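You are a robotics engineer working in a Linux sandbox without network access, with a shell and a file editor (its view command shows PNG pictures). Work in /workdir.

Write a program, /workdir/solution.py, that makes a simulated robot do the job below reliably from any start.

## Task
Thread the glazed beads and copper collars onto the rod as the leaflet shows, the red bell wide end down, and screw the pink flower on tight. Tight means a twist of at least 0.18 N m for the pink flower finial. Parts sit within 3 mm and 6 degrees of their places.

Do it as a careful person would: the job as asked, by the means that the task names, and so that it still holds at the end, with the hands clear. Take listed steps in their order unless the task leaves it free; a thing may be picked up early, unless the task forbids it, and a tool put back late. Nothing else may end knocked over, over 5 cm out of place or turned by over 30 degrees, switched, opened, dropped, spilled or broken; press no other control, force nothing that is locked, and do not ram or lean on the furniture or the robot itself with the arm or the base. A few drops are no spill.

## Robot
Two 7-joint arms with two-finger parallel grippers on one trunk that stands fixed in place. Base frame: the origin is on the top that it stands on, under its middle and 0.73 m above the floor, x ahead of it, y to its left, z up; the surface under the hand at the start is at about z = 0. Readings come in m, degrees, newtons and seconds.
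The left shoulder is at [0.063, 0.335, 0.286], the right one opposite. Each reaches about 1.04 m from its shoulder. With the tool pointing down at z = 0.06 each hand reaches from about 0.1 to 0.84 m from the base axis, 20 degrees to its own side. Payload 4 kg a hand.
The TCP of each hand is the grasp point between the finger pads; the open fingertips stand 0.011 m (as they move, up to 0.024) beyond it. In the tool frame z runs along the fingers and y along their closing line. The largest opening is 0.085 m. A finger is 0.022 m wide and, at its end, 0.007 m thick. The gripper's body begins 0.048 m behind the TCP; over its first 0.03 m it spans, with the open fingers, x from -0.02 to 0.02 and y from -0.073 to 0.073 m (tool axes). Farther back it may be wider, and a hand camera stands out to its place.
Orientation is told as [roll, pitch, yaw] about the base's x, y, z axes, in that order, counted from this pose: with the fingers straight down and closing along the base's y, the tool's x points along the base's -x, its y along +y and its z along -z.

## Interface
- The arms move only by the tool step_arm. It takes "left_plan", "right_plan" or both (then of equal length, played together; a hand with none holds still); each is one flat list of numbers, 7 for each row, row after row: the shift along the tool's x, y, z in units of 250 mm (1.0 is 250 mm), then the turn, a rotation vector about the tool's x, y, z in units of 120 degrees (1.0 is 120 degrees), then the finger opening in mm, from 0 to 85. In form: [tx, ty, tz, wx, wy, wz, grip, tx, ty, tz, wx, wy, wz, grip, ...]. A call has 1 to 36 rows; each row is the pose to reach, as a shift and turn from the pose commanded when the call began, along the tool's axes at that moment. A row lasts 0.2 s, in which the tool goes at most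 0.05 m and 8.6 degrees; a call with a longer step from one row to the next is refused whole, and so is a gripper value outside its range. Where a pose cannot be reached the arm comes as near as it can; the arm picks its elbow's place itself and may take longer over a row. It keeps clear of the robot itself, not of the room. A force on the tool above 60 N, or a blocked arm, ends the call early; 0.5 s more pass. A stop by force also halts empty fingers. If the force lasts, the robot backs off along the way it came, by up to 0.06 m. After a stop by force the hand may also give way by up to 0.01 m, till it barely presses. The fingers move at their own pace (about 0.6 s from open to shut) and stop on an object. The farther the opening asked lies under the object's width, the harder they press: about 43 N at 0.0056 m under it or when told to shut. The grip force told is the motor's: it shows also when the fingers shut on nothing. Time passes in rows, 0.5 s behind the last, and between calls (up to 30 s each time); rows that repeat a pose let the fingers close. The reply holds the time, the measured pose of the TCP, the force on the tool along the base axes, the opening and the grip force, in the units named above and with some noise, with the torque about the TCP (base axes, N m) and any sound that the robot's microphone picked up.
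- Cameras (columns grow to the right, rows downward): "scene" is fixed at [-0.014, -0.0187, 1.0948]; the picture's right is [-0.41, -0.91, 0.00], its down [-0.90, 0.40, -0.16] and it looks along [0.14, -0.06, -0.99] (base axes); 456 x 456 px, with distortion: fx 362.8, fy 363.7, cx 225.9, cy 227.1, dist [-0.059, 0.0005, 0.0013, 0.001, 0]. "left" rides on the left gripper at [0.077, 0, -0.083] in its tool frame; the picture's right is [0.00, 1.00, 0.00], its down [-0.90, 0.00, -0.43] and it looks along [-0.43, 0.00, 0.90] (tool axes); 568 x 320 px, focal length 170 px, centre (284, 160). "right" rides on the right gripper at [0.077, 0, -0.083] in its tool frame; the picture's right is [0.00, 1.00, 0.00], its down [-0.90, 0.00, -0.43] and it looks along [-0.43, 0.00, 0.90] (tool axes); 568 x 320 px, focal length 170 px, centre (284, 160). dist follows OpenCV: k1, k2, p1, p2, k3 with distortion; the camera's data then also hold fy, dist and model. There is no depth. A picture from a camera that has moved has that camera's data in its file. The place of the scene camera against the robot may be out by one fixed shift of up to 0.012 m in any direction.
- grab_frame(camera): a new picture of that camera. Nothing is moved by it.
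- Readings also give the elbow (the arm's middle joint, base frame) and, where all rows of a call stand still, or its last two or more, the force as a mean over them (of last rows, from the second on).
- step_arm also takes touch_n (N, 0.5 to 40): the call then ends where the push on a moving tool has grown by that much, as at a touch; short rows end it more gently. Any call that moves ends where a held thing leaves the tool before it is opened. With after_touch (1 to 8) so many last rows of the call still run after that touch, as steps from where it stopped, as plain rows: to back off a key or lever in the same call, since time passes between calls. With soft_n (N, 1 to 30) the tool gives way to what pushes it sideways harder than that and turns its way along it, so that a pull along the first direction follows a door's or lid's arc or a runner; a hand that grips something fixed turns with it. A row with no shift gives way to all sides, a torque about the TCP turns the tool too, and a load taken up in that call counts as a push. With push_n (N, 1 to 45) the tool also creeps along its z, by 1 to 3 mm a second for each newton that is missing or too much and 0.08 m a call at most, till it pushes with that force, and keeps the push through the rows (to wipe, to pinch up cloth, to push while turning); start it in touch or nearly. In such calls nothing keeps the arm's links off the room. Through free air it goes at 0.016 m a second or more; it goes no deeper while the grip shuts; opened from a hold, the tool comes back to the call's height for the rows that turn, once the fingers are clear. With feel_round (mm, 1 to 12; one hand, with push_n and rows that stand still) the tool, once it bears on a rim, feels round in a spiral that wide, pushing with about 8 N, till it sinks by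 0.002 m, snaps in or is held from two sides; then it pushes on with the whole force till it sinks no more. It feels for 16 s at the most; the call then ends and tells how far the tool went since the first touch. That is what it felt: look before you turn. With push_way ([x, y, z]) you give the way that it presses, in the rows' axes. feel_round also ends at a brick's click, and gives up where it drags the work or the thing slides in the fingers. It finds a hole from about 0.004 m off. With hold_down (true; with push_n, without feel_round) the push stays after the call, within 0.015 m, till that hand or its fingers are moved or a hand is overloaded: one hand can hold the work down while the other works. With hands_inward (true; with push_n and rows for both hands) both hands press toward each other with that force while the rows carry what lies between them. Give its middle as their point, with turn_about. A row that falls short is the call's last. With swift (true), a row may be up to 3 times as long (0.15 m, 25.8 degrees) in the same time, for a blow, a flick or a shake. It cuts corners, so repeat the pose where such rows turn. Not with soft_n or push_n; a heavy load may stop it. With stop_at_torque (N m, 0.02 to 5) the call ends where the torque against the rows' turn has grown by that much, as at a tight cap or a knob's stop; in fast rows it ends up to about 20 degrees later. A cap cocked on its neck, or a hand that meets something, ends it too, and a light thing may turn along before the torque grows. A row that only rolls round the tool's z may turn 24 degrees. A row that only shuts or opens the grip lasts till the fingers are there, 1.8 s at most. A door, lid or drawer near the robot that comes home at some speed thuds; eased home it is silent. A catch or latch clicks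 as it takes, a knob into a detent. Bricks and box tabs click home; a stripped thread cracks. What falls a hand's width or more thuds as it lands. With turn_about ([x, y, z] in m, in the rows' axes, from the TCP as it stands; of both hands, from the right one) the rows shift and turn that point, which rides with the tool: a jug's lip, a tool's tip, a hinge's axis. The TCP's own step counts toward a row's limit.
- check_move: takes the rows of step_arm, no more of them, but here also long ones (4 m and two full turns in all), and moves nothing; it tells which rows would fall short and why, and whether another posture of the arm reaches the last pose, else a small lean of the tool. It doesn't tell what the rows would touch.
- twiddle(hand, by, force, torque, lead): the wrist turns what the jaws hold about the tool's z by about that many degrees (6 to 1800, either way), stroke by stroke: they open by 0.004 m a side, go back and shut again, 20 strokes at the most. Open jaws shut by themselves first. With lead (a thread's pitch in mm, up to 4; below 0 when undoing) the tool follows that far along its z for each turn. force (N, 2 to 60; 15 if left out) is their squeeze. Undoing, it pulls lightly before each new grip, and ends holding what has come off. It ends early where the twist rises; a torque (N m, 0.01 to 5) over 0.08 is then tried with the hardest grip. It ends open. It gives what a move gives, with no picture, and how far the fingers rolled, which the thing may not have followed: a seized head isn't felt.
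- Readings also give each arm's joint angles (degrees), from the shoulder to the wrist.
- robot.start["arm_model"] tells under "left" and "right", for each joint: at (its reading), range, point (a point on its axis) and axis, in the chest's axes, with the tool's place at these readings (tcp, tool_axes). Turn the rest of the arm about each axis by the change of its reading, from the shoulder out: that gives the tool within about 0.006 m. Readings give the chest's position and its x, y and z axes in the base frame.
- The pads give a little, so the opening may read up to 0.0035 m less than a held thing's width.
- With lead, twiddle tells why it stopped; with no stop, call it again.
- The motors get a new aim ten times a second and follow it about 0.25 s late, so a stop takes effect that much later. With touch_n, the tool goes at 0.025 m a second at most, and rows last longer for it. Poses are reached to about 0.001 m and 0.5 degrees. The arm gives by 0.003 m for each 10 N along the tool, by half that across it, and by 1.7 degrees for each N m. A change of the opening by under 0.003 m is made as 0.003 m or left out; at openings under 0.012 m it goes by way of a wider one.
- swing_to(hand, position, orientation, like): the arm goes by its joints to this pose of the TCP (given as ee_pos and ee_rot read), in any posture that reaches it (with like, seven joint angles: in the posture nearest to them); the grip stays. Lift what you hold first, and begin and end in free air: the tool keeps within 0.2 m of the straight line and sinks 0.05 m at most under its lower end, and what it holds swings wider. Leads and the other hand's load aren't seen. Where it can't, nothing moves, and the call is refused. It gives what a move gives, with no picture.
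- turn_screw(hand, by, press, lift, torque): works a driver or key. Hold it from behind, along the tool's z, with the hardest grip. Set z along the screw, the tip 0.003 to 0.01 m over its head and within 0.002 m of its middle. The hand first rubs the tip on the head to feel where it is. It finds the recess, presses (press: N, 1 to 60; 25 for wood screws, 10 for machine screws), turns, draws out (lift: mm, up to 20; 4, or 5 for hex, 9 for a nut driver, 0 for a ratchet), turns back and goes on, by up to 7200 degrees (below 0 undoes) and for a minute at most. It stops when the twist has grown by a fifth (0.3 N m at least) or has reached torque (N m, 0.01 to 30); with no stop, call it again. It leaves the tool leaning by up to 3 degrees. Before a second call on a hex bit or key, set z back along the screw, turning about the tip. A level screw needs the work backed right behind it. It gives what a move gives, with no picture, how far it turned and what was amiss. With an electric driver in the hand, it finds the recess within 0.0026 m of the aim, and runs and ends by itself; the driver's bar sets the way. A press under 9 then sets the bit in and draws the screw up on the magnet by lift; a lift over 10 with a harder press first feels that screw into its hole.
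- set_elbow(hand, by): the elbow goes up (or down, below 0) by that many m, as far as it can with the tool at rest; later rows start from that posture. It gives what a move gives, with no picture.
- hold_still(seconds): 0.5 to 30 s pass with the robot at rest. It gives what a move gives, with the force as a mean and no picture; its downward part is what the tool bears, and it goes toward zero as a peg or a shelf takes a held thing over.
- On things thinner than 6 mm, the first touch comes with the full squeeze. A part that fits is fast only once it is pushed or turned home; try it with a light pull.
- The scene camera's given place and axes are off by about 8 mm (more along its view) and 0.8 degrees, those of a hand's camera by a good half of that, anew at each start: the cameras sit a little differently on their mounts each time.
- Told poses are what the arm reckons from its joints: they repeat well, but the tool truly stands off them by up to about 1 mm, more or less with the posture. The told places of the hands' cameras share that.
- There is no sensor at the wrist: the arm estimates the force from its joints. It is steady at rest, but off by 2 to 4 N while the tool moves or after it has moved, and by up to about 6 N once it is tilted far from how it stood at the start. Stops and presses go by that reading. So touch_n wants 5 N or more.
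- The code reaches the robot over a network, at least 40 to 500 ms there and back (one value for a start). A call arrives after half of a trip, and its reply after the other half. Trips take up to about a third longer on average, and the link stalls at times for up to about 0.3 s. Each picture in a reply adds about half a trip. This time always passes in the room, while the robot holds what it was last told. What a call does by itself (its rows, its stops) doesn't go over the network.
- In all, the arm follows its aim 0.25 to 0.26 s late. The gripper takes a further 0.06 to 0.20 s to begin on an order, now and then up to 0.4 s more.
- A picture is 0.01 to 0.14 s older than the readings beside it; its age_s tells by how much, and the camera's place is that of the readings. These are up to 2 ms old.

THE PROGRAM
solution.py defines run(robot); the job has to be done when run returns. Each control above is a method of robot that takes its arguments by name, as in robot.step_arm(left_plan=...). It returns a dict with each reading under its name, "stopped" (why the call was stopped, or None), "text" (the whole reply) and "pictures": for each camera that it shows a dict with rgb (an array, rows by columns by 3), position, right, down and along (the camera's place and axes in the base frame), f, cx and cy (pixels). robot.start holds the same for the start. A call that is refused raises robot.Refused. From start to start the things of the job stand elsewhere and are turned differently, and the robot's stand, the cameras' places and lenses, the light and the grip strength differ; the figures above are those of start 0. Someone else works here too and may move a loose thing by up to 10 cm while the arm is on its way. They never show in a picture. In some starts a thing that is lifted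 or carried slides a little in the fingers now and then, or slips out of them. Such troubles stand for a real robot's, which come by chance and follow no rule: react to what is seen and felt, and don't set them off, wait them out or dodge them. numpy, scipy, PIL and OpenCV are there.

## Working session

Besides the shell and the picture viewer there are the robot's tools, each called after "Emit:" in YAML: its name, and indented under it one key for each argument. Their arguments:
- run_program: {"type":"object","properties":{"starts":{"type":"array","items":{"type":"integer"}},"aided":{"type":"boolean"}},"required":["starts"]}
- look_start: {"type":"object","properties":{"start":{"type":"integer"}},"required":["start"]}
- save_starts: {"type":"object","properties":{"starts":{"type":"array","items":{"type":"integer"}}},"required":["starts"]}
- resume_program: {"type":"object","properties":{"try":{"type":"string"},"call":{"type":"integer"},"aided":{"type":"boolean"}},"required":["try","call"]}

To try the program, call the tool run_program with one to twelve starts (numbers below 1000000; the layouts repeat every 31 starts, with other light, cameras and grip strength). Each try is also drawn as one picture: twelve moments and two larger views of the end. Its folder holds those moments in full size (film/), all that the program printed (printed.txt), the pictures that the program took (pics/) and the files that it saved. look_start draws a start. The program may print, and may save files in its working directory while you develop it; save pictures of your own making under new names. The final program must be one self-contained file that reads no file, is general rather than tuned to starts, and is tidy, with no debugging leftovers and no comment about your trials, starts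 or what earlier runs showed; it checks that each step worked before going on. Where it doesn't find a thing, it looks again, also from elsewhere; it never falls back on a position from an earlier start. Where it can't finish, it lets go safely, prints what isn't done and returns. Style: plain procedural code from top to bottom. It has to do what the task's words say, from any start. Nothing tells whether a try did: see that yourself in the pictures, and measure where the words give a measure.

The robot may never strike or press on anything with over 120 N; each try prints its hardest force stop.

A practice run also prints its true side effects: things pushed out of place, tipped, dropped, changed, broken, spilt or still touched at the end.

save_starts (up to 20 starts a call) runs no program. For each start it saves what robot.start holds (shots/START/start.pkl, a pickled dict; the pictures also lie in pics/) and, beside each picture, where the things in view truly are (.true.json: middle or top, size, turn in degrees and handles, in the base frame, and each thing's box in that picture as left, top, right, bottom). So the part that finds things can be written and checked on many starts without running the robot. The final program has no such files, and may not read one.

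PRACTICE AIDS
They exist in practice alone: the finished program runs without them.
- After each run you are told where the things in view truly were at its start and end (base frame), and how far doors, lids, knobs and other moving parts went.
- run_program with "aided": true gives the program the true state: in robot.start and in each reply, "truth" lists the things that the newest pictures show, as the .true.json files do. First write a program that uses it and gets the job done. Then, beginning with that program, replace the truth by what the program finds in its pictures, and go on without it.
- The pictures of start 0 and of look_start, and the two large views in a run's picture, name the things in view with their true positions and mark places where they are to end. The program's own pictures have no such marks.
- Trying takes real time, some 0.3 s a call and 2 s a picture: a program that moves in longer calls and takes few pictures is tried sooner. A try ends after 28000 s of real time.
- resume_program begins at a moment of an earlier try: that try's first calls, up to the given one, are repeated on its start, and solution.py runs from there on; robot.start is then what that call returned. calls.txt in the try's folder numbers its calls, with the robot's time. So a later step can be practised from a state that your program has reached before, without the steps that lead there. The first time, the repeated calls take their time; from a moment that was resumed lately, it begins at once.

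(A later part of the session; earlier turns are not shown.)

```bash
cd /workdir; cat src/a_head.py src/b_geom.py src/c_fit.py
```

```text
"""Build the ceramic totem: thread beads and collars in the leaflet's order, screw the flower on.

The hand cameras find the parts. Each bead is held with the hand leaning over, so that the rod
passes beside the gripper and the bead is guided all the way down instead of being let fall.
Lengths are in m and angles in degrees; places are in the base frame unless said otherwise.
"""
import cv2
import numpy as np
from scipy import ndimage
from scipy.optimize import least_squares
from scipy.spatial.transform import Rotation

# ---------------------------------------------------------------- the kit

# The leaflet's steps, from the base up.
ORDER = ["blue", "collar", "yellow", "green", "collar", "red", "white", "collar", "purple",
         "orange", "flower"]

# Width, height, and the height at which the pads should bear.
SIZE = {"blue": (0.056, 0.028, 0.014), "collar": (0.021, 0.011, 0.008),
        "yellow": (0.048, 0.038, 0.019), "green": (0.056, 0.016, 0.008),
        "red": (0.052, 0.028, 0.006), "white": (0.042, 0.024, 0.012),
        "purple": (0.044, 0.026, 0.013), "orange": (0.036, 0.018, 0.009),
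        "flower": (0.051, 0.026, 0.014), "base": (0.18, 0.032, 0.0)}
ONE_WAY_UP = ("red", "flower")      # the others may stand on either end
BASE_TOP, ROD_SHOULDER, ROD_TOP = 0.032, 0.241, 0.256
ROD_RADIUS, THREAD_RADIUS, PITCH_MM = 0.00485, 0.00375, 1.25
TABLE = np.array([0.8, 1.2])
TALLEST = 0.27              # nothing on the table is higher

# Outlines, and the rings that show from above (holes, rims), as (height, radius) in mm.
PROFILE = {"blue": [(0, 23.5), (1.5, 27.2), (24, 27.8), (28, 9.0)],
           "collar": [(0, 9.7), (1, 10.4), (11, 10.1)],
           "yellow": [(0, 15.4), (6, 21.9), (13, 23.5), (25, 23.2), (32, 22.1), (38, 17.7)],
           "green": [(0, 18.0), (3, 27.0), (8, 27.9), (12, 27.7), (16, 8.8)],
           "red": [(0, 22.9), (3, 26.0), (7, 26.0), (14, 23.9), (21, 19.7), (28, 12.5)],
           "white": [(0, 17.6), (1.5, 20.7), (22, 20.9), (24, 17.3)],
           "purple": [(0, 15.5), (6, 20.4), (13, 21.5), (20, 21.0), (26, 17.4)],
           "orange": [(0, 14.1), (4, 17.0), (9, 17.7), (14, 17.2), (18, 14.6)],
           "flower": [(0, 9.8), (5, 18.7), (11, 25.3), (18, 23.7), (22, 23.0), (26, 5.0)],
           "base": [(0, 89.0), (4, 90.0), (27, 86.5), (32, 81.0)]}
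MARKS = {"blue": [(26.0, 5.4)], "collar": [(9.7, 5.5)], "yellow": [(37.4, 5.5)],
         "green": [(14.2, 5.5)], "red": [(27.2, 5.3)], "white": [(22.7, 5.4), (22.0, 21.1)],
         "purple": [(25.1, 5.4)], "orange": [(16.7, 5.6)], "flower": [(22.6, 9.0)]}
HOLE = (1.0, 5.4)           # what shows from below
FLOWER_EYE = (24.0, 4.0)    # a ring within its yellow middle

# Hue (middle, half range), then the ranges of saturation and of brightness against the table.
# "table" takes in its shadows and glare; "bare" is what can be nothing but the table.
COLOUR = {"blue": (222, 16, 0.2, 1, 0.2, 2), "purple": (272, 32, 0.17, 1, 0.2, 2),
          "green": (130, 35, 0.17, 1, 0.2, 2), "yellow": (47, 10, 0.4, 1, 0.3, 2),
          "orange": (24, 10, 0.36, 1, 0.25, 2), "collar": (24, 14, 0.33, 1, 0.05, 2),
          "red": (3, 11, 0.3, 1, 0.2, 2), "flower": (335, 20, 0.17, 0.6, 0.3, 2),
          "white": (0, 180, 0, 0.12, 1.05, 2), "base": (0, 180, 0, 0.09, 0.4, 1.0),
          "table": (50, 22, 0.08, 0.33, 0.5, 1.4), "bare": (48, 20, 0.095, 0.33, 0.75, 1.45)}
TABLE_TINT = np.float32([1.07, 1.03, 0.9])

# Edges are sought in three tones: brightness, red against green, and yellow against blue.
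TONES = np.float32([[0.2, 0.2, 0.2], [0.7, -0.7, 0.0], [0.4, 0.4, -0.8]])
CLEAR_EDGE = 8.0            # change of tone per pixel that counts as a clear edge
SURE = 0.4                  # squared scores of its sightings that a thing has to gather

# ---------------------------------------------------------------- the robot

HANDS = ("left", "right")
SIDE = {"left": 1.0, "right": -1.0}
SHOULDER = np.array([0.06, 0.33, 0.286])        # the left one; the right arm is its mirror image
UPPER_ARM, FOREARM, WRIST_TO_TCP = 0.4208, 0.3143, 0.3095
JOINT_LIMITS = np.array([175.0, 126.0, 175.0, 145.0, 175.0, 117.0, 175.0])
CAMERA_ON_TOOL = np.array([0.077, 0.0, -0.083])
UP = np.array([0.0, 0.0, 1.0])

# Corners of one fully opened pad, in the tool frame.
PAD = np.array([[side * x, y, z] for side in (1, -1) for y in (0.0428, 0.0491)
                for x, z in ((0.0112, -0.02625), (0.0112, 0.00515), (0.01038, 0.0082),
                             (0.00815, 0.01043), (0.0051, 0.01125))])

LEAN = 35.0                 # with this lean of the hand the rod passes beside it
LEANS = (-58, -48, -35, -20, 0, 20, 35, 42)     # beyond these the hand meets the table
LEAN_ON_RIM = -72           # for setting an overturned part on its rim, from where it rights itself
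TIP_GAP = 0.002             # fingertips above whatever the part stands on
SPARE_OPENING = 0.016       # jaws wider than the part on the way in
SQUEEZE = 0.012             # jaws told to be narrower than the part that they hold
HOVER = 0.075               # height above the grip from which a part is looked at
TRAVEL_Z = 0.36             # height of the TCP between places
TWIST = 0.45                # N m at the wrist; 0.18 is asked, and the wrist's reading runs high

MAP_CELL, MAP_CORNER, MAP_SHAPE = 0.005, np.array([-0.4, -0.9]), (290, 360)

# Poses (x, y, z, azimuth, lean) of the left hand; the right one takes their mirror images.
PARKED = (0.20, 0.58, 0.42, 60, -5)
MIDWAY = (0.42, 0.25, 0.42, 0, 0)
SURVEY = [(0.45, 0.33, 0.42, 140, -12), (0.36, 0.14, 0.44, -75, -12), (0.24, 0.13, 0.42, 0, -8),
          (0.36, 0.26, 0.36, 60, 30), PARKED]
SEARCH = [(0.55, 0.50, 0.38, 170, 0), (0.55, 0.05, 0.38, 140, 5), (0.20, 0.20, 0.40, 20, 10),
          (0.20, 0.50, 0.40, -20, -10), (0.45, 0.45, 0.40, -140, 10)]

# Where a hole feels for the rod: so many steps from the tip as seen, at an angle to the camera.
FEEL = [(0.0, 0)] + [(steps, turn + angle) for steps, turn in ((1.0, 0), (1.7, 30), (2.0, 0))
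                     for angle in (0, 180, 60, 240, 120, 300)]
TRIES = 8                   # for each step


# ---------------------------------------------------------------- hand and arm geometry

def outward(azimuth):
    """The level unit vector at this angle from the base's x."""
    return np.array([np.cos(np.radians(azimuth)), np.sin(np.radians(azimuth)), 0.0])


def aim(azimuth, lean):
    """Tool axes (columns) with the camera toward the azimuth and the wrist leaning that way."""
    sin, cos = np.sin(np.radians(lean)), np.cos(np.radians(lean))
    x = cos * outward(azimuth) - sin * UP
    z = -sin * outward(azimuth) - cos * UP
    return np.column_stack([x, np.cross(z, x), z])


def fingertip(opening):
    """How far the fingertips stand beyond the TCP: they swing on an arc."""
    return np.sqrt(0.05715 ** 2 - (opening / 2 - 0.0057) ** 2) - 0.03287


def pad_point(width, height, lean):
    """Where on the pads (tool frame) a thing is held that is widest at this height."""
    sin, cos = np.sin(np.radians(lean)), np.cos(np.radians(lean))
    room = height - TIP_GAP
    x = np.sign(sin) * max(0.0, 0.011 - room / max(2 * abs(sin), 1e-6))
    return np.array([x, 0.0, fingertip(width) - (room - (0.011 - abs(x)) * abs(sin)) / cos])


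def box_points(x, y, z, spacing):
    """Points that fill a box given by its three ranges."""
    ticks = [np.linspace(a, b, int(np.ceil(abs(b - a) / spacing)) + 1) for a, b in (x, y, z)]
    return np.stack(np.meshgrid(*ticks), -1).reshape(-1, 3)


def hand_points(opening, width):
    """Points (tool frame) on the hand while it shuts from an opening to a width."""
    inner, outer, tip = width / 2, opening / 2, fingertip(width)
    finger = np.vstack([
        box_points((-0.011, 0.011), (inner, outer + 0.007), (tip - 0.018, tip), 0.009),
        box_points((-0.011, 0.011), (inner, outer + 0.013), (tip - 0.04, tip - 0.018), 0.012),
        box_points((-0.016, 0.016), (inner, outer + 0.03), (-0.04, -0.022), 0.02),
        box_points((-0.02, 0.02), (0.0, 0.07), (-0.09, -0.05), 0.02)])
    turn = np.radians(np.arange(0, 360, 30))
    wrist = [np.column_stack([r * np.cos(turn), r * np.sin(turn), np.full(12, -back)])
             for back, r in ((0.1, 0.04), (0.13, 0.04), (0.16, 0.04), (0.19, 0.04), (0.22, 0.046),
                             (0.25, 0.05), (0.28, 0.06), (0.31, 0.065), (0.35, 0.05))]
    camera = box_points((0.067, 0.098), (-0.014, 0.014), (-0.115, -0.085), 0.016)
    socket = box_points((-0.053, -0.04), (-0.018, 0.018), (-0.12, -0.085), 0.02)
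    module = box_points((0.04, 0.082), (-0.048, 0.048), (-0.172, -0.135), 0.025)
    return np.vstack([finger, finger * [1, -1, 1], camera, socket, module] + wrist)


def zyz_angles(frames):
    """The turns about z, y and z (the middle one positive) that make up these frames."""
    first = np.arctan2(frames[:, 1, 2], frames[:, 0, 2])
    middle = np.arccos(np.clip(frames[:, 2, 2], -1, 1))
    last = np.arctan2(frames[:, 2, 1], -frames[:, 2, 0])
    return np.degrees([first, middle, last])


def wrap(angle):
    return (angle + 180.0) % 360.0 - 180.0


def unit(vectors):
    return vectors / np.maximum(np.linalg.norm(vectors, axis=-1, keepdims=True), 1e-12)


def postures(hand, places, axes, swivel):
    """Joint angles, elbows and wrists for TCP places, the elbow swung from upright by swivel."""
    mirror = np.array([1.0, SIDE[hand], 1.0])
    axes = axes * np.outer(mirror, mirror)
    wrist = places * mirror - WRIST_TO_TCP * axes[:, 2]
    span = np.linalg.norm(wrist - SHOULDER, axis=1, keepdims=True)
    line = (wrist - SHOULDER) / span
    above = unit(UP - line * line[:, 2:])
    swung = np.cos(np.radians(swivel)) * above + np.sin(np.radians(swivel)) * np.cross(line, above)
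    cos = np.clip((UPPER_ARM ** 2 + span ** 2 - FOREARM ** 2) / (2 * UPPER_ARM * span), -1, 1)
    upper = cos * line + np.sqrt(1 - cos ** 2) * swung
    elbow = SHOULDER + UPPER_ARM * upper
    fore = unit(wrist - elbow)
    hinge = np.cross(swung, line)
    j1, j2, j3 = zyz_angles(np.stack([np.cross(hinge, upper), hinge, upper], -1))
    back = np.abs(j3) > 90
    j1, j2, j3 = wrap(j1 + 180 * back), np.where(back, -j2, j2), wrap(j3 + 180 * back)
    j4 = np.degrees(np.arccos(np.clip(np.sum(upper * fore, 1), -1, 1)))
    forearm = np.stack([np.cross(hinge, fore), hinge, fore], 1)
    j5, j6, j7 = zyz_angles(forearm @ (axes * [-1, -1, 1]))
    return np.column_stack([-j1, j2, j3, j4, j5, j6, j7]), elbow * mirror, wrist * mirror


# ---------------------------------------------------------------- clearances

def gap_to_cylinder(points, centre, radius, top):
    """Distance of points from an upright cylinder that stands on the table."""
    side = np.hypot(points[..., 0] - centre[0], points[..., 1] - centre[1]) - radius
    over = points[..., 2] - top
    return np.where((side > 0) & (over > 0), np.hypot(side, over), np.maximum(side, over))


def gap_to_box(points, low, high):
    beyond = np.maximum(np.array(low) - points, points - np.array(high))
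    return np.linalg.norm(np.maximum(beyond, 0), axis=-1) + np.minimum(beyond.max(-1), 0)


def gap_to_rod(points, start, end, radius):
    start, along = np.array(start), np.array(end) - np.array(start)
    share = np.clip((points - start) @ along / (along @ along), 0, 1)
    return np.linalg.norm(points - start - share[..., None] * along, axis=-1) - radius


def gap_to_trunk(points):
    """Distance from the robot's fixed pieces: the camera mast and the two arm columns."""
    folded = np.stack([points[..., 0], np.abs(points[..., 1]), points[..., 2]], -1)
    return np.min([gap_to_cylinder(points, (0, 0), 0.051, 0.06),
                   gap_to_box(points, (-0.13, -0.027, 0.06), (0.072, 0.027, 0.098)),
                   gap_to_rod(points, (-0.01, 0, 0.09), (-0.16, 0, 0.75), 0.02),
                   gap_to_cylinder(folded, SHOULDER, 0.047, 0.2),
                   gap_to_rod(folded, SHOULDER - 0.06 * UP, SHOULDER, 0.065),
                   gap_to_box(folded, (0.0, 0.3, 0.0), (0.06, 0.36, 0.09))], axis=0)


def map_cells(points):
    """The map's row and column under each point."""
    cells = np.rint((points[..., :2] - MAP_CORNER) / MAP_CELL).astype(int)
    return tuple(np.moveaxis(np.clip(cells, 0, np.array(MAP_SHAPE) - 1), -1, 0))


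def gap_to_things(job, points, but=None):
    """Distance from the trunk, the loose parts and the totem, leaving out one of them."""
    gaps = [gap_to_trunk(points) - 0.002]
    for thing in job["parts"] + [job["base"]]:
        if thing is not but:
            width, height, _ = SIZE[thing["kind"]]
            radius = width / 2 if stands(thing) else np.hypot(width, height) / 2
            gaps.append(gap_to_cylinder(points, thing["at"], radius, 2 * thing["at"][2]))
            if thing is job["base"]:
                gaps.append(gap_to_cylinder(points, thing["at"], 0.03, TALLEST))
    return np.min(gaps, axis=0)


def gap_on_map(job, points):
    """Distance from whatever else stands on the table; the map errs on the safe side."""
    return np.maximum(job["room"][map_cells(points)], points[..., 2] - TALLEST)


def gap_to_room(job, points):
    return np.minimum(gap_to_things(job, points), gap_on_map(job, points))


def best_posture(hand, places, axes):
    """The arm's easiest way to follow these places: its strain, joint angles and points on it."""
    best = (np.inf, None, None)
    for swivel in (0, -25, 25, -50, 50):
        joints, elbows, wrists = postures(hand, places, axes, swivel)
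        spare = JOINT_LIMITS - np.abs(joints)
        if spare.min() < 2 or joints[:, 3].min() < 15:
            continue
        if len(places) > 1 and np.abs(np.diff(joints[:, 4:], axis=0)).max() > 70:
            continue
        shoulder = SHOULDER * [1, SIDE[hand], 1]
        share = np.linspace(0, 1, 6)[:, None, None]
        links = np.vstack([elbows + share * (wrists - elbows),
                           elbows + 0.5 * share * (shoulder - elbows)])
        room = gap_to_trunk(links).min() - 0.05
        if room < 0 or elbows[:, 2].min() < TALLEST + 0.08:
            continue
        strain = (abs(swivel) / 50 + np.sum(np.maximum(0, 1 - spare.min(0) / 20) ** 2) * 2
                  + max(0, 1 - joints[:, 5].min() / 30) + max(0, 1 - joints[:, 3].min() / 45)
                  + max(0, 1 - room / 0.04))
        if strain < best[0]:
            best = (strain, joints, links)
    return best


def way_out(grip_at, azimuth, slant):
    """The TCP's places from a grip up to the travel height, backing off at first by slant."""
    hover = grip_at + HOVER * UP + slant * outward(azimuth)
    top = np.array([hover[0], hover[1], TRAVEL_Z])
    return np.array([grip_at, (grip_at + hover) / 2] + list(np.linspace(hover, top, 5)))


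def stands(thing):
    return thing["up"][2] > 0.95


def grip_pose(part, azimuth, lean):
    """A grip across a part's axis, with the lean of the hand that would stand the part up."""
    kind, up, (width, height, bears) = part["kind"], part["up"], SIZE[part["kind"]]
    axes = aim(azimuth, lean)
    if kind not in ONE_WAY_UP and up @ aim(azimuth, lean + 8)[:, 2] > 0:
        up = -up
    if stands(part):
        pad, along = pad_point(width, bears, lean), bears - height / 2
    else:
        pad, along = (fingertip(width) - min(0.007, width / 5)) * UP, min(0.0, bears - height / 2)
    upright = np.degrees(np.arctan2(-up @ axes[:, 0], -up @ axes[:, 2]))
    standing = np.clip(upright, LEANS[0] if up[2] > -0.95 else LEAN_ON_RIM, LEANS[-1])
    return {"azimuth": azimuth, "axes": axes, "at": part["at"] + along * up - axes @ pad, "up": up,
            "lean": standing, "askew": abs(upright - standing)}


def plan_grips(job, part, leans, hands=HANDS, slants=(0.0, 0.05), but=None):
    """Ways to take a part (or put it) where it is said to be, the safest first."""
    shape = hand_points(SIZE[part["kind"]][0] + SPARE_OPENING, SIZE[part["kind"]][0])
    heading = np.degrees(np.arctan2(part["up"][1], part["up"][0]))
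    azimuths = range(0, 360, 10) if abs(part["up"][2]) > 0.95 else (heading, heading + 180)
    grips = []
    for lean in leans:
        for azimuth in azimuths:
            grip = grip_pose(part, azimuth, lean)
            for slant in slants:
                way = way_out(grip["at"], azimuth, np.copysign(slant, lean))
                points = way[:, None] + shape @ grip["axes"].T
                known = gap_to_things(job, points, but or part).min()
                gap = min(known, gap_on_map(job, points).min())
                if known < 0.002 or gap < -0.018:
                    continue
                for hand in hands:
                    strain, joints, links = best_posture(hand, way, grip["axes"])
                    if joints is not None and gap_to_room(job, links).min() > 0.04:
                        cost = (strain + 4 * max(0, 1 - gap / 0.02) ** 2 + 10 * slant
                                + grip["askew"] / 10 + max(0, -lean / 70))
                        grips.append(dict(grip, hand=hand, way=way, joints=joints[-1], cost=cost))
                if gap > 0.02:
                    break
    return sorted(grips, key=lambda grip: grip["cost"])


# ---------------------------------------------------------------- pictures and outlines

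def view_of(job, hand, picture):
    """A hand camera's picture with what is needed to measure in it."""
    rgb = np.asarray(picture["rgb"], np.float32)
    view = {"hand": hand, "rgb": rgb, "tone": rgb @ TONES.T, "f": picture["f"],
            "middle": np.array([picture["cx"], picture["cy"]]) - 0.5,
            "tcp": place_of(job, hand), "tool": axes_of(job, hand),
            "told_at": place_of(job, hand) + axes_of(job, hand) @ CAMERA_ON_TOOL,
            "told_axes": Rotation.from_matrix(np.column_stack(
                [picture["right"], picture["down"], picture["along"]])).as_matrix()}
    return add_colours(mounted(view, job["mount"][hand]))


def mounted(view, mount):
    """The view with its camera shifted and turned from the told place, in the camera's axes."""
    return dict(view, at=view["told_at"] + view["told_axes"] @ mount[:3],
                axes=view["told_axes"] @ Rotation.from_rotvec(mount[3:]).as_matrix())


def project(view, points):
    local = (points - view["at"]) @ view["axes"]
    return view["middle"] + view["f"] * local[..., :2] / np.maximum(local[..., 2:], 1e-3)


def sample(image, pixels):
    """The image's values at pixels, which come in rows and columns; 0 outside of it."""
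    return cv2.remap(image, pixels.astype(np.float32), None, cv2.INTER_LINEAR)


def in_picture(view, pixels, margin):
    size = np.array(view["rgb"].shape[1::-1])
    return np.all((pixels > margin) & (pixels < size - 1 - margin), -1)


def across(axis):
    """Two unit vectors square to an axis and to each other."""
    first = unit(np.cross(axis, np.eye(3)[np.argmin(np.abs(axis))]))
    return np.array([first, np.cross(axis, first)])


def rings(thing, profile):
    """Points on a round thing, from its (height, radius) pairs in mm."""
    turn = np.radians(np.arange(0, 360, 7.5))
    circle = np.column_stack([np.cos(turn), np.sin(turn)]) @ across(thing["up"])
    foot = thing["at"] - thing["up"] * SIZE[thing["kind"]][1] / 2
    return np.vstack([foot + (z * thing["up"] + r * circle) / 1000 for z, r in profile])


def fallen(kind):
    """The ways in which a part's axis may point when it has fallen over."""
    return [-UP] if kind in ONE_WAY_UP else [outward(azimuth) for azimuth in range(0, 180, 10)]


def resting(kind, place, up, eye):
    """A thing with this axis that rests on the table, on the line from an eye through a place."""
    rise = SIZE[kind][1 if up[2] else 0] / 2 - place[2]
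    return {"kind": kind, "up": up, "at": place + (eye - place) * rise / (eye - place)[2]}


def hull(view, points, count):
    """So many points spread along the outline of a convex thing, and its normals in the picture."""
    pixels = project(view, points)
    corners = cv2.convexHull(pixels.astype(np.float32), returnPoints=False)[:, 0]
    corners = np.append(corners, corners[0])
    sides = np.diff(pixels[corners], axis=0)
    run = np.append(0, np.cumsum(np.linalg.norm(sides, axis=1)))
    stops = (np.arange(count) + 0.5) * run[-1] / count
    on = np.column_stack([np.interp(stops, run, points[corners, i]) for i in range(3)])
    return on, unit(sides[np.searchsorted(run, stops) - 1][:, ::-1] * [1, -1])


def outline(view, thing):
    """Points where a thing shows an edge in this view, and the edges' normals."""
    kind, sight = thing["kind"], unit(view["at"] - thing["at"])
    if kind == "pads":
        pieces = [hull(view, thing["at"] + PAD * [1, side, 1] @ view["tool"].T, 64)
                  for side in (1, -1)]
    else:
        pieces = [hull(view, rings(thing, PROFILE[kind]), 64)]
    if "bare" in thing:
        shaft = thing["at"] + np.linspace(thing["bare"], ROD_TOP - 0.002, 40)[:, None] * thing["up"]
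        shaft -= thing["up"] * BASE_TOP / 2
        radius = np.where(shaft[:, 2:] > ROD_SHOULDER, THREAD_RADIUS, ROD_RADIUS)
        for side in (1, -1):
            way = side * unit(np.cross(thing["up"], sight))
            normal = unit(project(view, shaft + 0.001 * way) - project(view, shaft))
            lengthwise = unit(np.diff(project(view, shaft[[0, -1]]), axis=0))
            pieces.append((shaft + radius * way,
                           unit(normal - lengthwise * (normal @ lengthwise.T))))
    elif sight @ thing["up"] > 0.45:
        pieces += [hull(view, rings(thing, [ring]), 24) for ring in MARKS.get(kind, [])]
    elif sight @ thing["up"] < -0.45:
        pieces.append(hull(view, rings(thing, [HOLE]), 24))
    points, normals = (np.vstack(both) for both in zip(*pieces))
    seen = in_picture(view, project(view, points), 3)
    return points[seen], normals[seen]


def edges(view, pixels, normals, reach):
    """How far along each normal the clearest edge lies (px), and how clear it is."""
    steps = np.arange(-reach - 1, reach + 1.1, 0.5)
    tones = sample(view["tone"], pixels[:, None] + steps[:, None] * normals[:, None])
    change = np.linalg.norm(tones[:, 2:] - tones[:, :-2], axis=-1)
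    rows, steps = np.arange(len(pixels)), steps[1:-1]
    best = 1 + np.argmax((change / (1 + (steps / reach) ** 2))[:, 1:-1], axis=1)
    before, peak, after = (change[rows, best + i] for i in (-1, 0, 1))
    lean = 0.5 * (after - before) / np.maximum(2 * peak - before - after, 1e-3)
    return steps[best] + 0.5 * np.clip(lean, -1, 1), peak


def fit(views, thing, slack, tilt=0.0, reaches=(5, 3, 2, 2)):
    """Move a thing till its outline lies on the edges in the views.

    slack tells how far it may be off along x, y and z, and tilt by what angle. The result's
    "match" is the share of the outline that ends up on a clear edge."""
    thing = dict(thing, match=0.0)
    spread = np.maximum(np.append(slack, np.full(2, np.radians(tilt))), 1e-6)
    gone, hinges = np.zeros(5), across(thing["up"])
    for reach in reaches:
        rates, offsets, clear = [], [], []
        for view in views:
            points, normals = outline(view, thing)
            if len(points) == 0:
                return thing
            pixels = project(view, points)
            moves = list(np.eye(3)) + [np.cross(hinge, points - thing["at"]) for hinge in hinges]
            rates.append(np.column_stack([np.sum((project(view, points + 1e-5 * move) - pixels)
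                                                 * normals, 1) / 1e-5 for move in moves]))
            offset, change = edges(view, pixels, normals, reach)
            offsets.append(offset)
            clear.append(np.clip(change / CLEAR_EDGE, 0, 1) ** 2)
        rates, offsets, clear = np.vstack(rates), np.hstack(offsets), np.hstack(clear)
        step = np.zeros(5)
        for scale in reach * np.array([1.0, 0.5, 0.25, 0.25]):
            weight = clear / (1 + ((offsets - rates @ step) / scale) ** 2) ** 2
            step = np.linalg.solve(rates.T * weight @ rates + np.diag(spread ** -2),
                                   rates.T @ (weight * offsets) - gone / spread ** 2)
        gone += step
        thing.update(at=thing["at"] + step[:3],
                     up=Rotation.from_rotvec(step[3:] @ hinges).apply(thing["up"]),
                     match=np.mean(clear * (np.abs(offsets - rates @ step) < 0.8)))
    return thing
```

```bash
cd /workdir; cat src/c_find.py src/d_motion.py
```

```text
# ---------------------------------------------------------------- finding things

def map_points(height, cell=MAP_CELL):
    """The middles of the map's cells at a height."""
    x, y = np.meshgrid(*(corner + np.arange(0, count * MAP_CELL, cell)
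                         for corner, count in zip(MAP_CORNER, MAP_SHAPE)), indexing="ij")
    return np.stack([x, y, np.full(x.shape, height)], -1)


def add_colours(view):
    """Give the view its hue, saturation and brightness, balanced by the table top in it."""
    rgb = view["rgb"]
    pixels = project(view, box_points((0.1, 0.55), (-0.45, 0.45), (0, 0), 0.01))
    seen = sample(rgb, pixels[None])[0]
    seen = seen[(seen[:, 1] > 70) & (np.abs(seen[:, 0] - 1.03 * seen[:, 1]) < 0.13 * seen[:, 1])
                & (np.abs(seen[:, 2] - 0.86 * seen[:, 1]) < 0.1 * seen[:, 1])]
    table = np.median(seen, axis=0) if len(seen) > 30 else 155 * TABLE_TINT
    balanced = rgb * TABLE_TINT / table
    view["hsv"] = cv2.cvtColor(balanced, cv2.COLOR_RGB2HSV)
    view["hsv"][..., 2] = balanced.mean(-1)
    return view


def coloured(view, kind):
    """1 where the picture has the colour of this kind of thing, else 0."""
    hue, spread, pale, vivid, dark, bright = COLOUR[kind]
    if kind not in view:
        h, s, v = np.moveaxis(view["hsv"], -1, 0)
        view[kind] = np.float32((np.abs(wrap(h - hue)) <= spread) & (s >= pale) & (s <= vivid)
                                & (v >= dark) & (v <= bright))
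    return view[kind]


def share(view, thing, image, inner, outer):
    """The mean of an image between two scaled copies of a thing's outline."""
    rim = project(view, hull(view, rings(thing, PROFILE[thing["kind"]]), 32)[0])
    middle, scales = rim.mean(0), np.linspace(inner, outer, 4)[:, None, None]
    return sample(image, middle + scales * (rim - middle)).mean()


def likeness(view, thing):
    """From 0 to 1: how well outline and colour suit the thing, with bare table round it."""
    return (thing["match"] * share(view, thing, coloured(view, thing["kind"]), 0.55, 0.85)
            * share(view, thing, coloured(view, "table"), 1.25, 1.6))


def spot(view, kind, ups):
    """The things of a kind that this view seems to show on the table, with one of these axes."""
    width, height, _ = SIZE[kind]
    cell = min(width / 8, 0.006)
    grid = map_points(height / 2, cell)
    plan = sample(coloured(view, kind), project(view, grid))
    blob = (cv2.GaussianBlur(plan, (0, 0), 0.3 * width / cell)
            - cv2.GaussianBlur(plan, (0, 0), 0.6 * width / cell))
    found = []
    for at in grid[(blob > 0.15) & (blob == ndimage.maximum_filter(blob, int(width / cell)))]:
        thing = {"kind": kind, "at": at, "up": UP}
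        if (unit(view["at"] - at)[2] > 0.4 and in_picture(view, project(view, at), 5)
                and share(view, thing, coloured(view, "table"), 1.4, 1.7) > 0.3):
            reaches = (12, 8, 5, 3, 2, 2) if kind == "base" else (5, 3, 2, 2)
            fits = [fit([view], resting(kind, at, up, view["at"]), (0.01, 0.01, 0.0),
                        reaches=reaches) for up in ups]
            found.append(max((dict(one, view=view, score=likeness(view, one)) for one in fits),
                             key=lambda one: one["score"]))
    return [thing for thing in found if thing["score"] > 0.25]


def agreeing(sightings, count, within):
    """So many groups of sightings that agree on a place, the best supported first."""
    groups = []
    while sightings and len(groups) < count:
        near = [[other for other in sightings if np.linalg.norm(other["at"] - one["at"]) < within]
                for one in sightings]
        best = max(near, key=lambda group: sum(one["score"] ** 2 for one in group))
        if sum(one["score"] ** 2 for one in best) < SURE:
            break
        groups.append(best)
        sightings = [one for one in sightings if not any(one is other for other in best)]
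    return groups


def find_pads(views, mount):
    """Where the camera sees the middle between the open pads; they stay put from view to view."""
    view = dict(mounted(views[0], mount), tone=np.mean([one["tone"] for one in views], axis=0))
    pads = fit([view], {"kind": "pads", "at": view["tcp"], "up": UP}, np.full(3, 0.004),
               reaches=(8, 5, 3, 2, 2))
    return (pads["at"] - view["at"]) @ view["axes"] if pads["match"] > 0.6 else None


def calibrate(job, views):
    """Find how the cameras sit on their mounts, from the things on the table and the open pads."""
    groups = [group for kind in SIZE for group in agreeing(
        [one for view in views for one in spot(view, kind, [UP])], ORDER.count(kind) or 1, 0.03)]
    pixels = [[project(one["view"], one["at"]) for one in group] for group in groups]
    own = {hand: [view for view in views if view["hand"] == hand] for hand in HANDS}
    pads = {}

    def misfit(guess):
        mounts = dict(zip(HANDS, guess[:12].reshape(2, 6)))
        errors = [(project(mounted(one["view"], mounts[one["view"]["hand"]]),
                           np.append(place, one["at"][2])) - pixel) / 0.4
                  for group, seen, place in zip(groups, pixels, guess[12:].reshape(-1, 2))
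                  for one, pixel in zip(group, seen)]
        for hand in HANDS:
            errors.append(mounts[hand] / np.repeat([0.005, np.radians(0.5)], 3))
            if pads.get(hand) is not None:
                view = mounted(own[hand][0], mounts[hand])
                errors.append(((view["tcp"] - view["at"]) @ view["axes"] - pads[hand]) / 5e-5)
        return np.concatenate(errors)

    guess = np.append(np.zeros(12), [group[0]["at"][:2] for group in groups])
    for _ in range(3):
        guess = least_squares(misfit, guess, loss="soft_l1", x_scale=0.005).x
        job["mount"] = dict(zip(HANDS, guess[:12].reshape(2, 6)))
        pads.update({hand: find_pads(own[hand], job["mount"][hand]) for hand in HANDS if own[hand]})
    return [mounted(view, job["mount"][view["hand"]]) for view in views]


def locate(job, views, kind, count):
    """Up to so many things of a kind, each fitted to all the views that show it."""
    others = [] if kind == "base" else fallen(kind)
    sightings = [one for view in views for one in spot(view, kind, [UP] + others[::2])
                 if kind == "base" or in_the_open(job, view, one["at"])]
    things = []
    for group in agreeing(sightings, count, 0.012):
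        at = np.median([one["at"] for one in group], axis=0)
        shown_in = [one["view"] for one in group]
        fits = [fit(shown_in, resting(kind, at, up, at + UP), (0.005, 0.005, 0.0))
                for up in [UP] + others]
        things.append(max(fits, key=lambda thing: thing["match"] + 0.05 * stands(thing)))
    return [thing for thing in things if thing["match"] > 0.45]


def in_the_open(job, view, place):
    """Whether a place is neither within a thing found before, nor seen through the stack."""
    stack = job["base"]["at"] * [1, 1, 0] + np.arange(BASE_TOP, stack_top(job), 0.01)[:, None] * UP
    return gap_to_things(job, place) > 0 and np.all(gap_to_rod(stack, view["at"], place, 0.02) > 0)


def stack_top(job):
    return BASE_TOP + sum(SIZE[kind][1] for kind in ORDER[:job["done"]])


def inside_table(pose, points):
    """How far points are inside the edge of a table top at (x, y, turn)."""
    axes = np.array([outward(pose[2]), outward(pose[2] + 90)])
    return np.min(TABLE / 2 - np.abs((points - [pose[0], pose[1], 0]) @ axes.T), axis=-1)


def map_room(job, views):
    """Map how far each place is from the table's edge and from whatever else stands on it."""
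    grid = map_points(0.0)
    votes = sum((sample(cv2.blur(coloured(view, "bare"), (3, 3)), project(view, grid)) > 0.8)
                & (unit(view["at"] - grid)[..., 2] > 0.4) for view in views)
    known = (gap_to_trunk(grid) < 0.03) | (gap_to_things(job, grid) < 0.02)
    patches = ndimage.label(ndimage.binary_opening((votes > 0) | known, iterations=3))[0]
    free = patches == patches[map_cells(job["base"]["at"])]
    bare = grid[free & (votes > 1)][::3]
    tables = [least_squares(lambda pose: np.minimum(inside_table(pose, bare), 0),
                            [*bare.mean(0)[:2], turn], loss="cauchy", f_scale=0.005,
                            x_scale=[0.01, 0.01, 1]) for turn in range(0, 180, 30)]
    job["edge"] = inside_table(min(tables, key=lambda table: table.cost).x, grid)
    hidden = (job["edge"] > 0) & ~free
    taken = ndimage.binary_dilation(ndimage.binary_opening(hidden, iterations=5), iterations=4,
                                    mask=hidden) | (job["edge"] < -0.12)
    job["room"] = MAP_CELL * (ndimage.distance_transform_edt(~taken)
                              - ndimage.distance_transform_edt(taken) - 1.5)


# ---------------------------------------------------------------- moving

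class Trouble(Exception):
    """A step did not work; the message says what was seen or felt."""


def place_of(job, hand):
    return np.array(job["reading"][hand + "_ee_pos"])


def axes_of(job, hand):
    turn = Rotation.from_euler("xyz", job["reading"][hand + "_ee_rot"], degrees=True)
    return turn.as_matrix() * [-1, 1, -1]


def rows_through(job, hand, places, axes, pace):
    """Rows that take the TCP through the places, at most pace apart, turning it evenly to axes."""
    start, was = place_of(job, hand), job["axes"][hand]
    turn = np.degrees(Rotation.from_matrix(was.T @ axes).as_rotvec())
    path = [start]
    for place in places:
        count = max(np.linalg.norm(place - path[-1]) / pace,
                    np.linalg.norm(turn) / len(places) / (160 * pace), 1)
        path += list(np.linspace(path[-1], place, int(np.ceil(count)) + 1)[1:])
    return [[*(was.T @ (place - start) / 0.25), *(turn * (i + 1) / (len(path) - 1) / 120),
             job["opening"][hand]] for i, place in enumerate(path[1:])]


def flat_plan(hand, rows):
    return {hand + "_plan": [float(number) for row in rows for number in row]}


def in_reach(job, hand, places, axes=None):
    """Whether the arm could follow these places from its present posture."""
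    rows = rows_through(job, hand, places, job["axes"][hand] if axes is None else axes, 0.5)
    return "fall short" not in job["robot"].check_move(**flat_plan(hand, rows))["text"]


def move(job, hand, places, axes=None, pace=0.04, **options):
    """Go through the places in straight lines; tell whether the hand got there unstopped."""
    axes = job["axes"][hand] if axes is None else axes
    rows = rows_through(job, hand, places, axes, pace)
    job["reading"] = job["robot"].step_arm(**flat_plan(hand, rows), **options)
    off = np.degrees(Rotation.from_matrix(axes.T @ axes_of(job, hand)).magnitude())
    job["axes"][hand] = axes if off < 1.5 else axes_of(job, hand)
    return (not job["reading"]["stopped"] and off < 1.5
            and np.linalg.norm(place_of(job, hand) - places[-1]) < 0.004)


def shift(job, hand, by, **options):
    return move(job, hand, [place_of(job, hand) + by], **options)


def settle(job, hand, place, within=0.0005):
    """Take up what the arm has left over on its way to a place."""
    for _ in range(3):
        if np.linalg.norm(place_of(job, hand) - place) > within:
            move(job, hand, [place])


def set_jaws(job, hand, opening):
    """Open or shut the jaws where they are and tell how wide they then stand."""
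    job["opening"][hand] = min(85.0, 1000 * opening)
    row = [0, 0, 0, 0, 0, 0, job["opening"][hand]]
    job["reading"] = job["robot"].step_arm(**flat_plan(hand, [row, row]))
    return job["reading"][hand + "_width"]


def rise(job, hand):
    """Go straight up to the travel height."""
    climb = TRAVEL_Z - place_of(job, hand)[2]
    if climb > 0.005:
        shift(job, hand, climb * UP)
    if place_of(job, hand)[2] < TRAVEL_Z - 0.03:
        raise Trouble(f"the {hand} hand could not rise")


def swing(job, hand, place, axes, joints=None):
    """Bring a raised hand to a raised pose, in a known posture; tell whether it got there."""
    if joints is None:
        joints = best_posture(hand, place[None], axes)[1]
        joints = None if joints is None else joints[0]
    like = {} if joints is None else {"like": joints.tolist()}
    turn = Rotation.from_matrix(axes * [-1, 1, -1]).as_euler("xyz", degrees=True)
    try:
        job["reading"] = job["robot"].swing_to(hand=hand, position=place.tolist(),
                                               orientation=turn.tolist(), **like)
    except job["robot"].Refused:
        return in_reach(job, hand, [place], axes) and move(job, hand, [place], axes)
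    there = not job["reading"]["stopped"] and np.linalg.norm(place_of(job, hand) - place) < 0.01
    job["axes"][hand] = axes if there else axes_of(job, hand)
    return there


def go_to_view(job, hand, view):
    """Swing the left hand to a pose (x, y, z, azimuth, lean), or the right to its mirror image."""
    x, y, z, azimuth, lean = view
    rise(job, hand)
    return swing(job, hand, np.array([x, SIDE[hand] * y, z]), aim(SIDE[hand] * azimuth, lean))


def park(job, hand):
    """Put a hand away to its own side."""
    away = np.array([PARKED[0], SIDE[hand] * PARKED[1], PARKED[2]])
    if np.linalg.norm(place_of(job, hand) - away) > 0.02:
        go_to_view(job, hand, PARKED)


def travel(job, hand, place, axes, joints=None):
    """Park the other hand, then rise and swing to a pose, if need be by way of the middle."""
    park(job, HANDS[hand == "left"])
    rise(job, hand)
    return (swing(job, hand, place, axes, joints)
            or go_to_view(job, hand, MIDWAY) and swing(job, hand, place, axes, joints))
```

```bash
cd /workdir; cat src/e_task.py
```

```text
# ---------------------------------------------------------------- looking round

def look(job, hand):
    return view_of(job, hand, job["robot"].grab_frame(camera=hand)["pictures"][hand])


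def look_round(job, poses):
    """Pictures from these poses, taken by each hand in turn; an empty hand opens wide for them."""
    views = []
    for hand in HANDS:
        rise(job, hand)
    for hand in HANDS:
        park(job, HANDS[hand == "left"])
        if not job["held"] or job["held"]["hand"] != hand:
            set_jaws(job, hand, 0.085)
            views += [look(job, hand) for pose in poses if go_to_view(job, hand, pose)]
    return views


def survey(job):
    """Find the base, the loose parts and the free room; look from more places if any is missing."""
    wanted = ORDER[job["done"] + bool(job["held"]):]
    views = []
    for poses in (SURVEY, SEARCH):
        views += look_round(job, poses)
        if not job["calibrated"]:
            views = calibrate(job, views)
        bases = locate(job, views, "base", 1)
        if bases:
            job["base"], job["parts"] = bases[0], []
            for kind in sorted(set(wanted), key=SIZE.get, reverse=True):
                job["parts"] += locate(job, views, kind, wanted.count(kind))
            map_room(job, views)
            job["calibrated"] = True
            if len(job["parts"]) == len(wanted):
                return
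    if not bases:
        raise Trouble("the base with the rod is not to be seen")


def fitness(view, thing):
    """How well a near thing's outline lies on edges, with its colour inside and not outside."""
    colour = coloured(view, thing["kind"])
    return (thing["match"] + share(view, thing, colour, 0.7, 0.95)
            - share(view, thing, colour, 1.08, 1.4))


def resembles(view, thing):
    """Whether outline and colour bear out a near thing; in shade the white bead has no colour."""
    kind = thing["kind"]
    if kind == "white":
        return thing["match"] > 0.4
    return thing["match"] > 0.25 and share(view, thing, coloured(view, kind), 0.4, 0.85) > 0.15


# ---------------------------------------------------------------- taking and putting down

def come_over(job, grips):
    """Bring a hand to the top of the first of these ways that its arm can follow."""
    for grip in grips[:12:2]:
        hand, way = grip["hand"], grip["way"]
        there = travel(job, hand, way[-1], grip["axes"], grip["joints"])
        check_hold(job)
        if there and in_reach(job, hand, way[[2, 0, 2, -1]]):
            return grip
    raise Trouble("no clear way for a hand")


def check_hold(job):
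    """Make sure that the part is still between the fingers."""
    held = job["held"]
    if held and job["reading"][held["hand"] + "_width"] < SIZE[held["kind"]][0] - SQUEEZE + 0.002:
        job["held"] = None
        raise Trouble("it is not in the fingers")


def foot_of(job):
    """The middle of the held part's underside."""
    hand = job["held"]["hand"]
    return place_of(job, hand) + axes_of(job, hand) @ job["held"]["foot"]


def place_for(job, foot):
    """Where the TCP has to be for the held part's underside to be there."""
    return foot - job["axes"][job["held"]["hand"]] @ job["held"]["foot"]


def carry(job, foot, **options):
    """Move the held part's underside to a place; tell whether it got there unstopped."""
    there = move(job, job["held"]["hand"], [place_for(job, foot)], **options)
    check_hold(job)
    return there


def see_held(job, view, drops):
    """The held part as it best fits the picture, if it has slid down by about one of the drops."""
    kind = job["held"]["kind"]
    middle = foot_of(job) + (job["held"]["seems"] + SIZE[kind][1] / 2) * UP
    fits = [fit([view], {"kind": kind, "at": middle - drop * UP, "up": UP}, (0.0003, 0.0003, 0.005))
            for drop in drops]
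    best = max(fits, key=lambda thing: fitness(view, thing))
    return best, (best["at"] - middle)[2]


def follow_slide(job, view):
    """Note how far the part has slid in the fingers."""
    seen, slid = see_held(job, view, np.arange(-0.005, 0.021, 0.005))
    if not resembles(view, seen):
        raise Trouble("it no longer sits as it was taken")
    if abs(slid) > 0.0012:
        job["held"]["foot"] = job["held"]["foot"] + view["tool"].T @ (slid * UP)


def look_closer(view, part):
    """Where a loose part is and how it lies, by a near picture."""
    def fitted(up):
        return fit([view], resting(part["kind"], part["at"], up, view["at"]), (0.01, 0.01, 0.0),
                   reaches=(8, 5, 3, 2, 2))

    seen = fitted(UP)
    if part["kind"] == "flower":
        eye = sample(coloured(view, "yellow"), project(view, rings(seen, [FLOWER_EYE]))[None])
        return seen if eye.mean() > 0.3 else fitted(-UP)
    if seen["match"] > 0.75:
        return seen
    return max([seen] + [fitted(up) for up in fallen(part["kind"])],
               key=lambda thing: fitness(view, thing))


def take(job, part, grips):
    """Look closely at a loose part, then grip and lift it; tell whether that is done.

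    If it lies otherwise than was thought, it is left there and its record is put right."""
    kind, (width, height, _) = part["kind"], SIZE[part["kind"]]
    grip = come_over(job, grips)
    hand, way = grip["hand"], grip["way"]
    job["opening"][hand] = 1000 * (width + SPARE_OPENING)
    if not move(job, hand, [way[2]]):
        raise Trouble("the hand was stopped above it")
    view = look(job, hand)
    seen = look_closer(view, part)
    if not resembles(view, seen) or seen["match"] < 0.4:
        raise Trouble("it is not where it was seen")
    turned = stands(seen) != stands(part) or abs(seen["up"] @ part["up"]) < 0.96
    if turned or np.linalg.norm(seen["at"] - part["at"]) > 0.007:
        part.update(at=seen["at"], up=seen["up"])
        return False
    grip_at = way[0] + seen["at"] - part["at"]
    if not move(job, hand, [grip_at + 0.003 * UP], touch_n=8):
        raise Trouble("the fingers met something on the way to it")
    settle(job, hand, grip_at)
    set_jaws(job, hand, width - SQUEEZE)
    foot = axes_of(job, hand).T @ (seen["at"] - height / 2 * grip["up"] - place_of(job, hand))
    job["held"] = {"kind": kind, "hand": hand, "lean": grip["lean"], "foot": foot * [1, 0, 1],
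                   "seems": 0.0}
    job["parts"] = [other for other in job["parts"] if other is not part]
    check_hold(job)
    if stands(part):
        view = look(job, hand)
        seen, job["held"]["seems"] = see_held(job, view, [0.0])
        if not resembles(view, seen):
            let_go(job, way)
            raise Trouble("the grip on it does not look right")
    move(job, hand, way[[2, -1]], pace=0.03)
    check_hold(job)
    return True


def let_go(job, way):
    """Open the fingers and back off from the part, as the way leads."""
    hand, width = job["held"]["hand"], SIZE[job["held"]["kind"]][0]
    job["held"] = None
    set_jaws(job, hand, width + SPARE_OPENING)
    shift(job, hand, way[2] - way[0], pace=0.02)


def put_down(job):
    """Stand the held part on a free spot, where it is easy to take for its step."""
    held, height = job["held"], SIZE[job["held"]["kind"]][1]
    spots = map_points(height / 2, 0.04).reshape(-1, 3)
    room = np.minimum(gap_to_room(job, spots), job["edge"][map_cells(spots)])
    handy = np.linalg.norm(spots[:, :2] - [0.42, SIDE[held["hand"]] * 0.2], axis=1)
    options = []
    for at in spots[np.argsort(0.2 * handy - np.minimum(room, 0.1))[:12]]:
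        part = {"kind": held["kind"], "at": at, "up": UP}
        grips = plan_grips(job, part, [held["lean"]], [held["hand"]], slants=[0.0])
        options.append((cost_of(grips) + cost_of(plan_take(job, part)), part, grips))
    _, part, grips = min(options, key=lambda option: option[0])
    grip = come_over(job, grips)
    carry(job, part["at"] * [1, 1, 0] + 0.045 * UP, pace=0.03)
    carry(job, part["at"] * [1, 1, 0] - 0.004 * UP, touch_n=7)
    let_go(job, grip["way"])
    job["parts"].append(part)


def cost_of(grips):
    return grips[0]["cost"] if grips else np.inf


def plan_take(job, part):
    """Ways to take a part so that it is held as its step needs."""
    lean = 0.0 if part["kind"] == "flower" else LEAN
    return plan_grips(job, part, [lean]) if stands(part) else []


def fetch(job, kind):
    """Get a part into a hand, held as its step needs.

    One that has fallen over, or stands in a tight corner, is first stood on a free spot."""
    for _ in range(TRIES):
        options = [(part, plan_take(job, part)) for part in job["parts"] if part["kind"] == kind]
        if not options:
            raise Trouble("it is not to be seen")
        part, grips = min(options, key=lambda option: cost_of(option[1]))
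        others = plan_grips(job, part, LEANS) if cost_of(grips) > 3 else []
        if cost_of(others) < cost_of(grips) - 1:
            if take(job, part, others):
                put_down(job)
        elif take(job, part, grips):
            return
    raise Trouble("it cannot be taken as its step needs")


# ---------------------------------------------------------------- building

def next_on_stack(job):
    """The next step's part, where it is to end."""
    kind = ORDER[job["done"]]
    return {"kind": kind, "up": UP,
            "at": job["base"]["at"] * [1, 1, 0] + (stack_top(job) + SIZE[kind][1] / 2) * UP}


def plan_at_rod(job, lean, hands):
    return plan_grips(job, next_on_stack(job), [lean], hands, [lean / LEAN * 0.05], job["base"])


def find_tip(job):
    """Hold the part over the rod and measure the rod's tip with that same hand's camera."""
    hand = job["held"]["hand"]
    over = job["base"]["at"] * [1, 1, 0] + (ROD_TOP + 0.035) * UP
    views = []
    for aside in (0.045, -0.045, 0.0):
        carry(job, over + aside * job["axes"][hand][:, 1], pace=0.03)
        views.append(look(job, hand))
    base = dict(job["base"], bare=max(stack_top(job) + 0.004, 0.15))
    base = fit(views, base, (0.005, 0.005, 0.0), reaches=(6, 4, 3))
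    base = fit(views, base, (0.003, 0.003, 0.0), tilt=1.0, reaches=(3, 2, 2))
    tip = base["at"] + (ROD_TOP - BASE_TOP / 2) * base["up"]
    if base["match"] < 0.4 or np.linalg.norm((tip - over)[:2]) > 0.008:
        raise Trouble("the rod is not where it was seen")
    follow_slide(job, views[-1])
    return tip


def force_on(job, hand):
    return np.array(job["reading"][hand + "_force"])


def enter(job, tip, azimuth):
    """Feel for the rod with the part's hole; give the force that was read just above the rod."""
    hand, step = job["held"]["hand"], 0.0016 if job["held"]["kind"] == "flower" else 0.003
    for steps, angle in FEEL:
        aimed = tip + steps * step * outward(azimuth + angle)
        carry(job, aimed + 0.004 * UP, touch_n=8)
        free = force_on(job, hand)
        if carry(job, aimed - 0.01 * UP, touch_n=7):
            return free
        follow_slide(job, look(job, hand))
        if foot_of(job)[2] < ROD_TOP - 0.0035:
            return free
        carry(job, foot_of(job) + 0.008 * UP)
    raise Trouble("its hole does not find the rod")


def slide_home(job, free):
    """Guide the bead down the rod till it rests on the stack, giving way where the rod pushes."""
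    hand = job["held"]["hand"]
    for push in (7, 12, 15, 15, 15):
        carry(job, foot_of(job) * [1, 1, 0] + (stack_top(job) - 0.004) * UP, touch_n=push)
        if foot_of(job)[2] > stack_top(job) + 0.002:
            follow_slide(job, look(job, hand))
        if foot_of(job)[2] < stack_top(job) + 0.003:
            return
        aside = np.clip((force_on(job, hand) - free) / 2000, -0.002, 0.002) * [1, 1, 0]
        carry(job, foot_of(job) + aside + 0.001 * UP)
    if foot_of(job)[2] > min(stack_top(job) + 0.02, ROD_SHOULDER):
        raise Trouble("it sticks on the rod")


def screw_tight(job, hand):
    """Turn the flower down its thread till the twist stops it twice in a row."""
    job["held"], stops = None, 0
    for _ in range(8):
        job["reading"] = job["robot"].twiddle(hand=hand, by=60 if stops else 1500, force=20,
                                              torque=TWIST, lead=PITCH_MM)
        why = job["reading"]["stopped"] or ""
        stops = stops + 1 if "twist" in why else 0
        if stops == 2 or "nothing" in why:
            break
    job["axes"][hand] = axes_of(job, hand)
    job["opening"][hand] = 1000 * (SIZE["flower"][0] + SPARE_OPENING)
    rise(job, hand)
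    job["tight"] = stops == 2
    if not job["tight"]:
        raise Trouble("it does not come tight")


def put_on(job):
    """Bring the held part over the rod and onto the stack."""
    held = job["held"]
    grip = come_over(job, plan_at_rod(job, held["lean"], [held["hand"]]))
    free = enter(job, find_tip(job), grip["azimuth"])
    if held["kind"] == "flower":
        screw_tight(job, held["hand"])
        return view_stack(job)
    slide_home(job, free)
    let_go(job, grip["way"])
    return look(job, held["hand"])


def view_stack(job):
    """A picture of the top of the stack, from close by."""
    grip = come_over(job, plan_at_rod(job, LEAN, HANDS))
    job["opening"][grip["hand"]] = 85.0
    move(job, grip["hand"], [grip["way"][2]])
    return look(job, grip["hand"])


def is_on_stack(job, view):
    """Whether the view shows the next step's part at its place."""
    part = next_on_stack(job)
    seen = fit([view], part, (0.002, 0.002, 0.004))
    return (resembles(view, seen) and seen["match"] > 0.5
            and np.linalg.norm(seen["at"] - part["at"]) < 0.004)


def recover(job):
    """After trouble, empty the hands and look over everything; tell whether the step is done."""
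    kind = ORDER[job["done"]]
    if job["held"]:
        rise(job, job["held"]["hand"])
    job["reading"] = job["robot"].hold_still(seconds=2)
    survey(job)
    if job["held"]:
        put_down(job)
    loose = [part["kind"] for part in job["parts"]].count(kind)
    return (loose < ORDER[job["done"]:].count(kind) and (kind != "flower" or job["tight"])
            and is_on_stack(job, view_stack(job)))


def add_part(job):
    """Do the next step, trying again after whatever goes wrong; tell whether it is done."""
    kind = ORDER[job["done"]]
    for attempt in range(TRIES):
        try:
            if attempt and recover(job):
                return True
            fetch(job, kind)
            if is_on_stack(job, put_on(job)):
                return True
            raise Trouble("it does not show at its place")
        except (Trouble, job["robot"].Refused) as trouble:
            print(f"step {job['done'] + 1}, {kind}: {trouble}")
    return False


def stand_clear(job):
    """Let go of whatever is held, low over the table if that can be done, and park both hands."""
    try:
        if job["held"]:
            put_down(job)
        for hand in HANDS:
            rise(job, hand)
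        for hand in HANDS:
            park(job, hand)
    except (Trouble, job["robot"].Refused) as trouble:
        print(f"clearing the hands: {trouble}")


def run(robot):
    job = {"robot": robot, "reading": robot.start, "held": None, "done": 0, "tight": False,
           "calibrated": False, "mount": {hand: np.zeros(6) for hand in HANDS},
           "opening": {hand: 85.0 for hand in HANDS}}
    job["axes"] = {hand: axes_of(job, hand) for hand in HANDS}
    try:
        survey(job)
        while job["done"] < len(ORDER) and add_part(job):
            job["done"] += 1
    except (Trouble, robot.Refused) as trouble:
        print(trouble)
    stand_clear(job)
    if job["done"] < len(ORDER):
        print("Not done:", ", ".join(ORDER[job["done"]:]))
    else:
        print("The totem is built and the flower is tight.")
```

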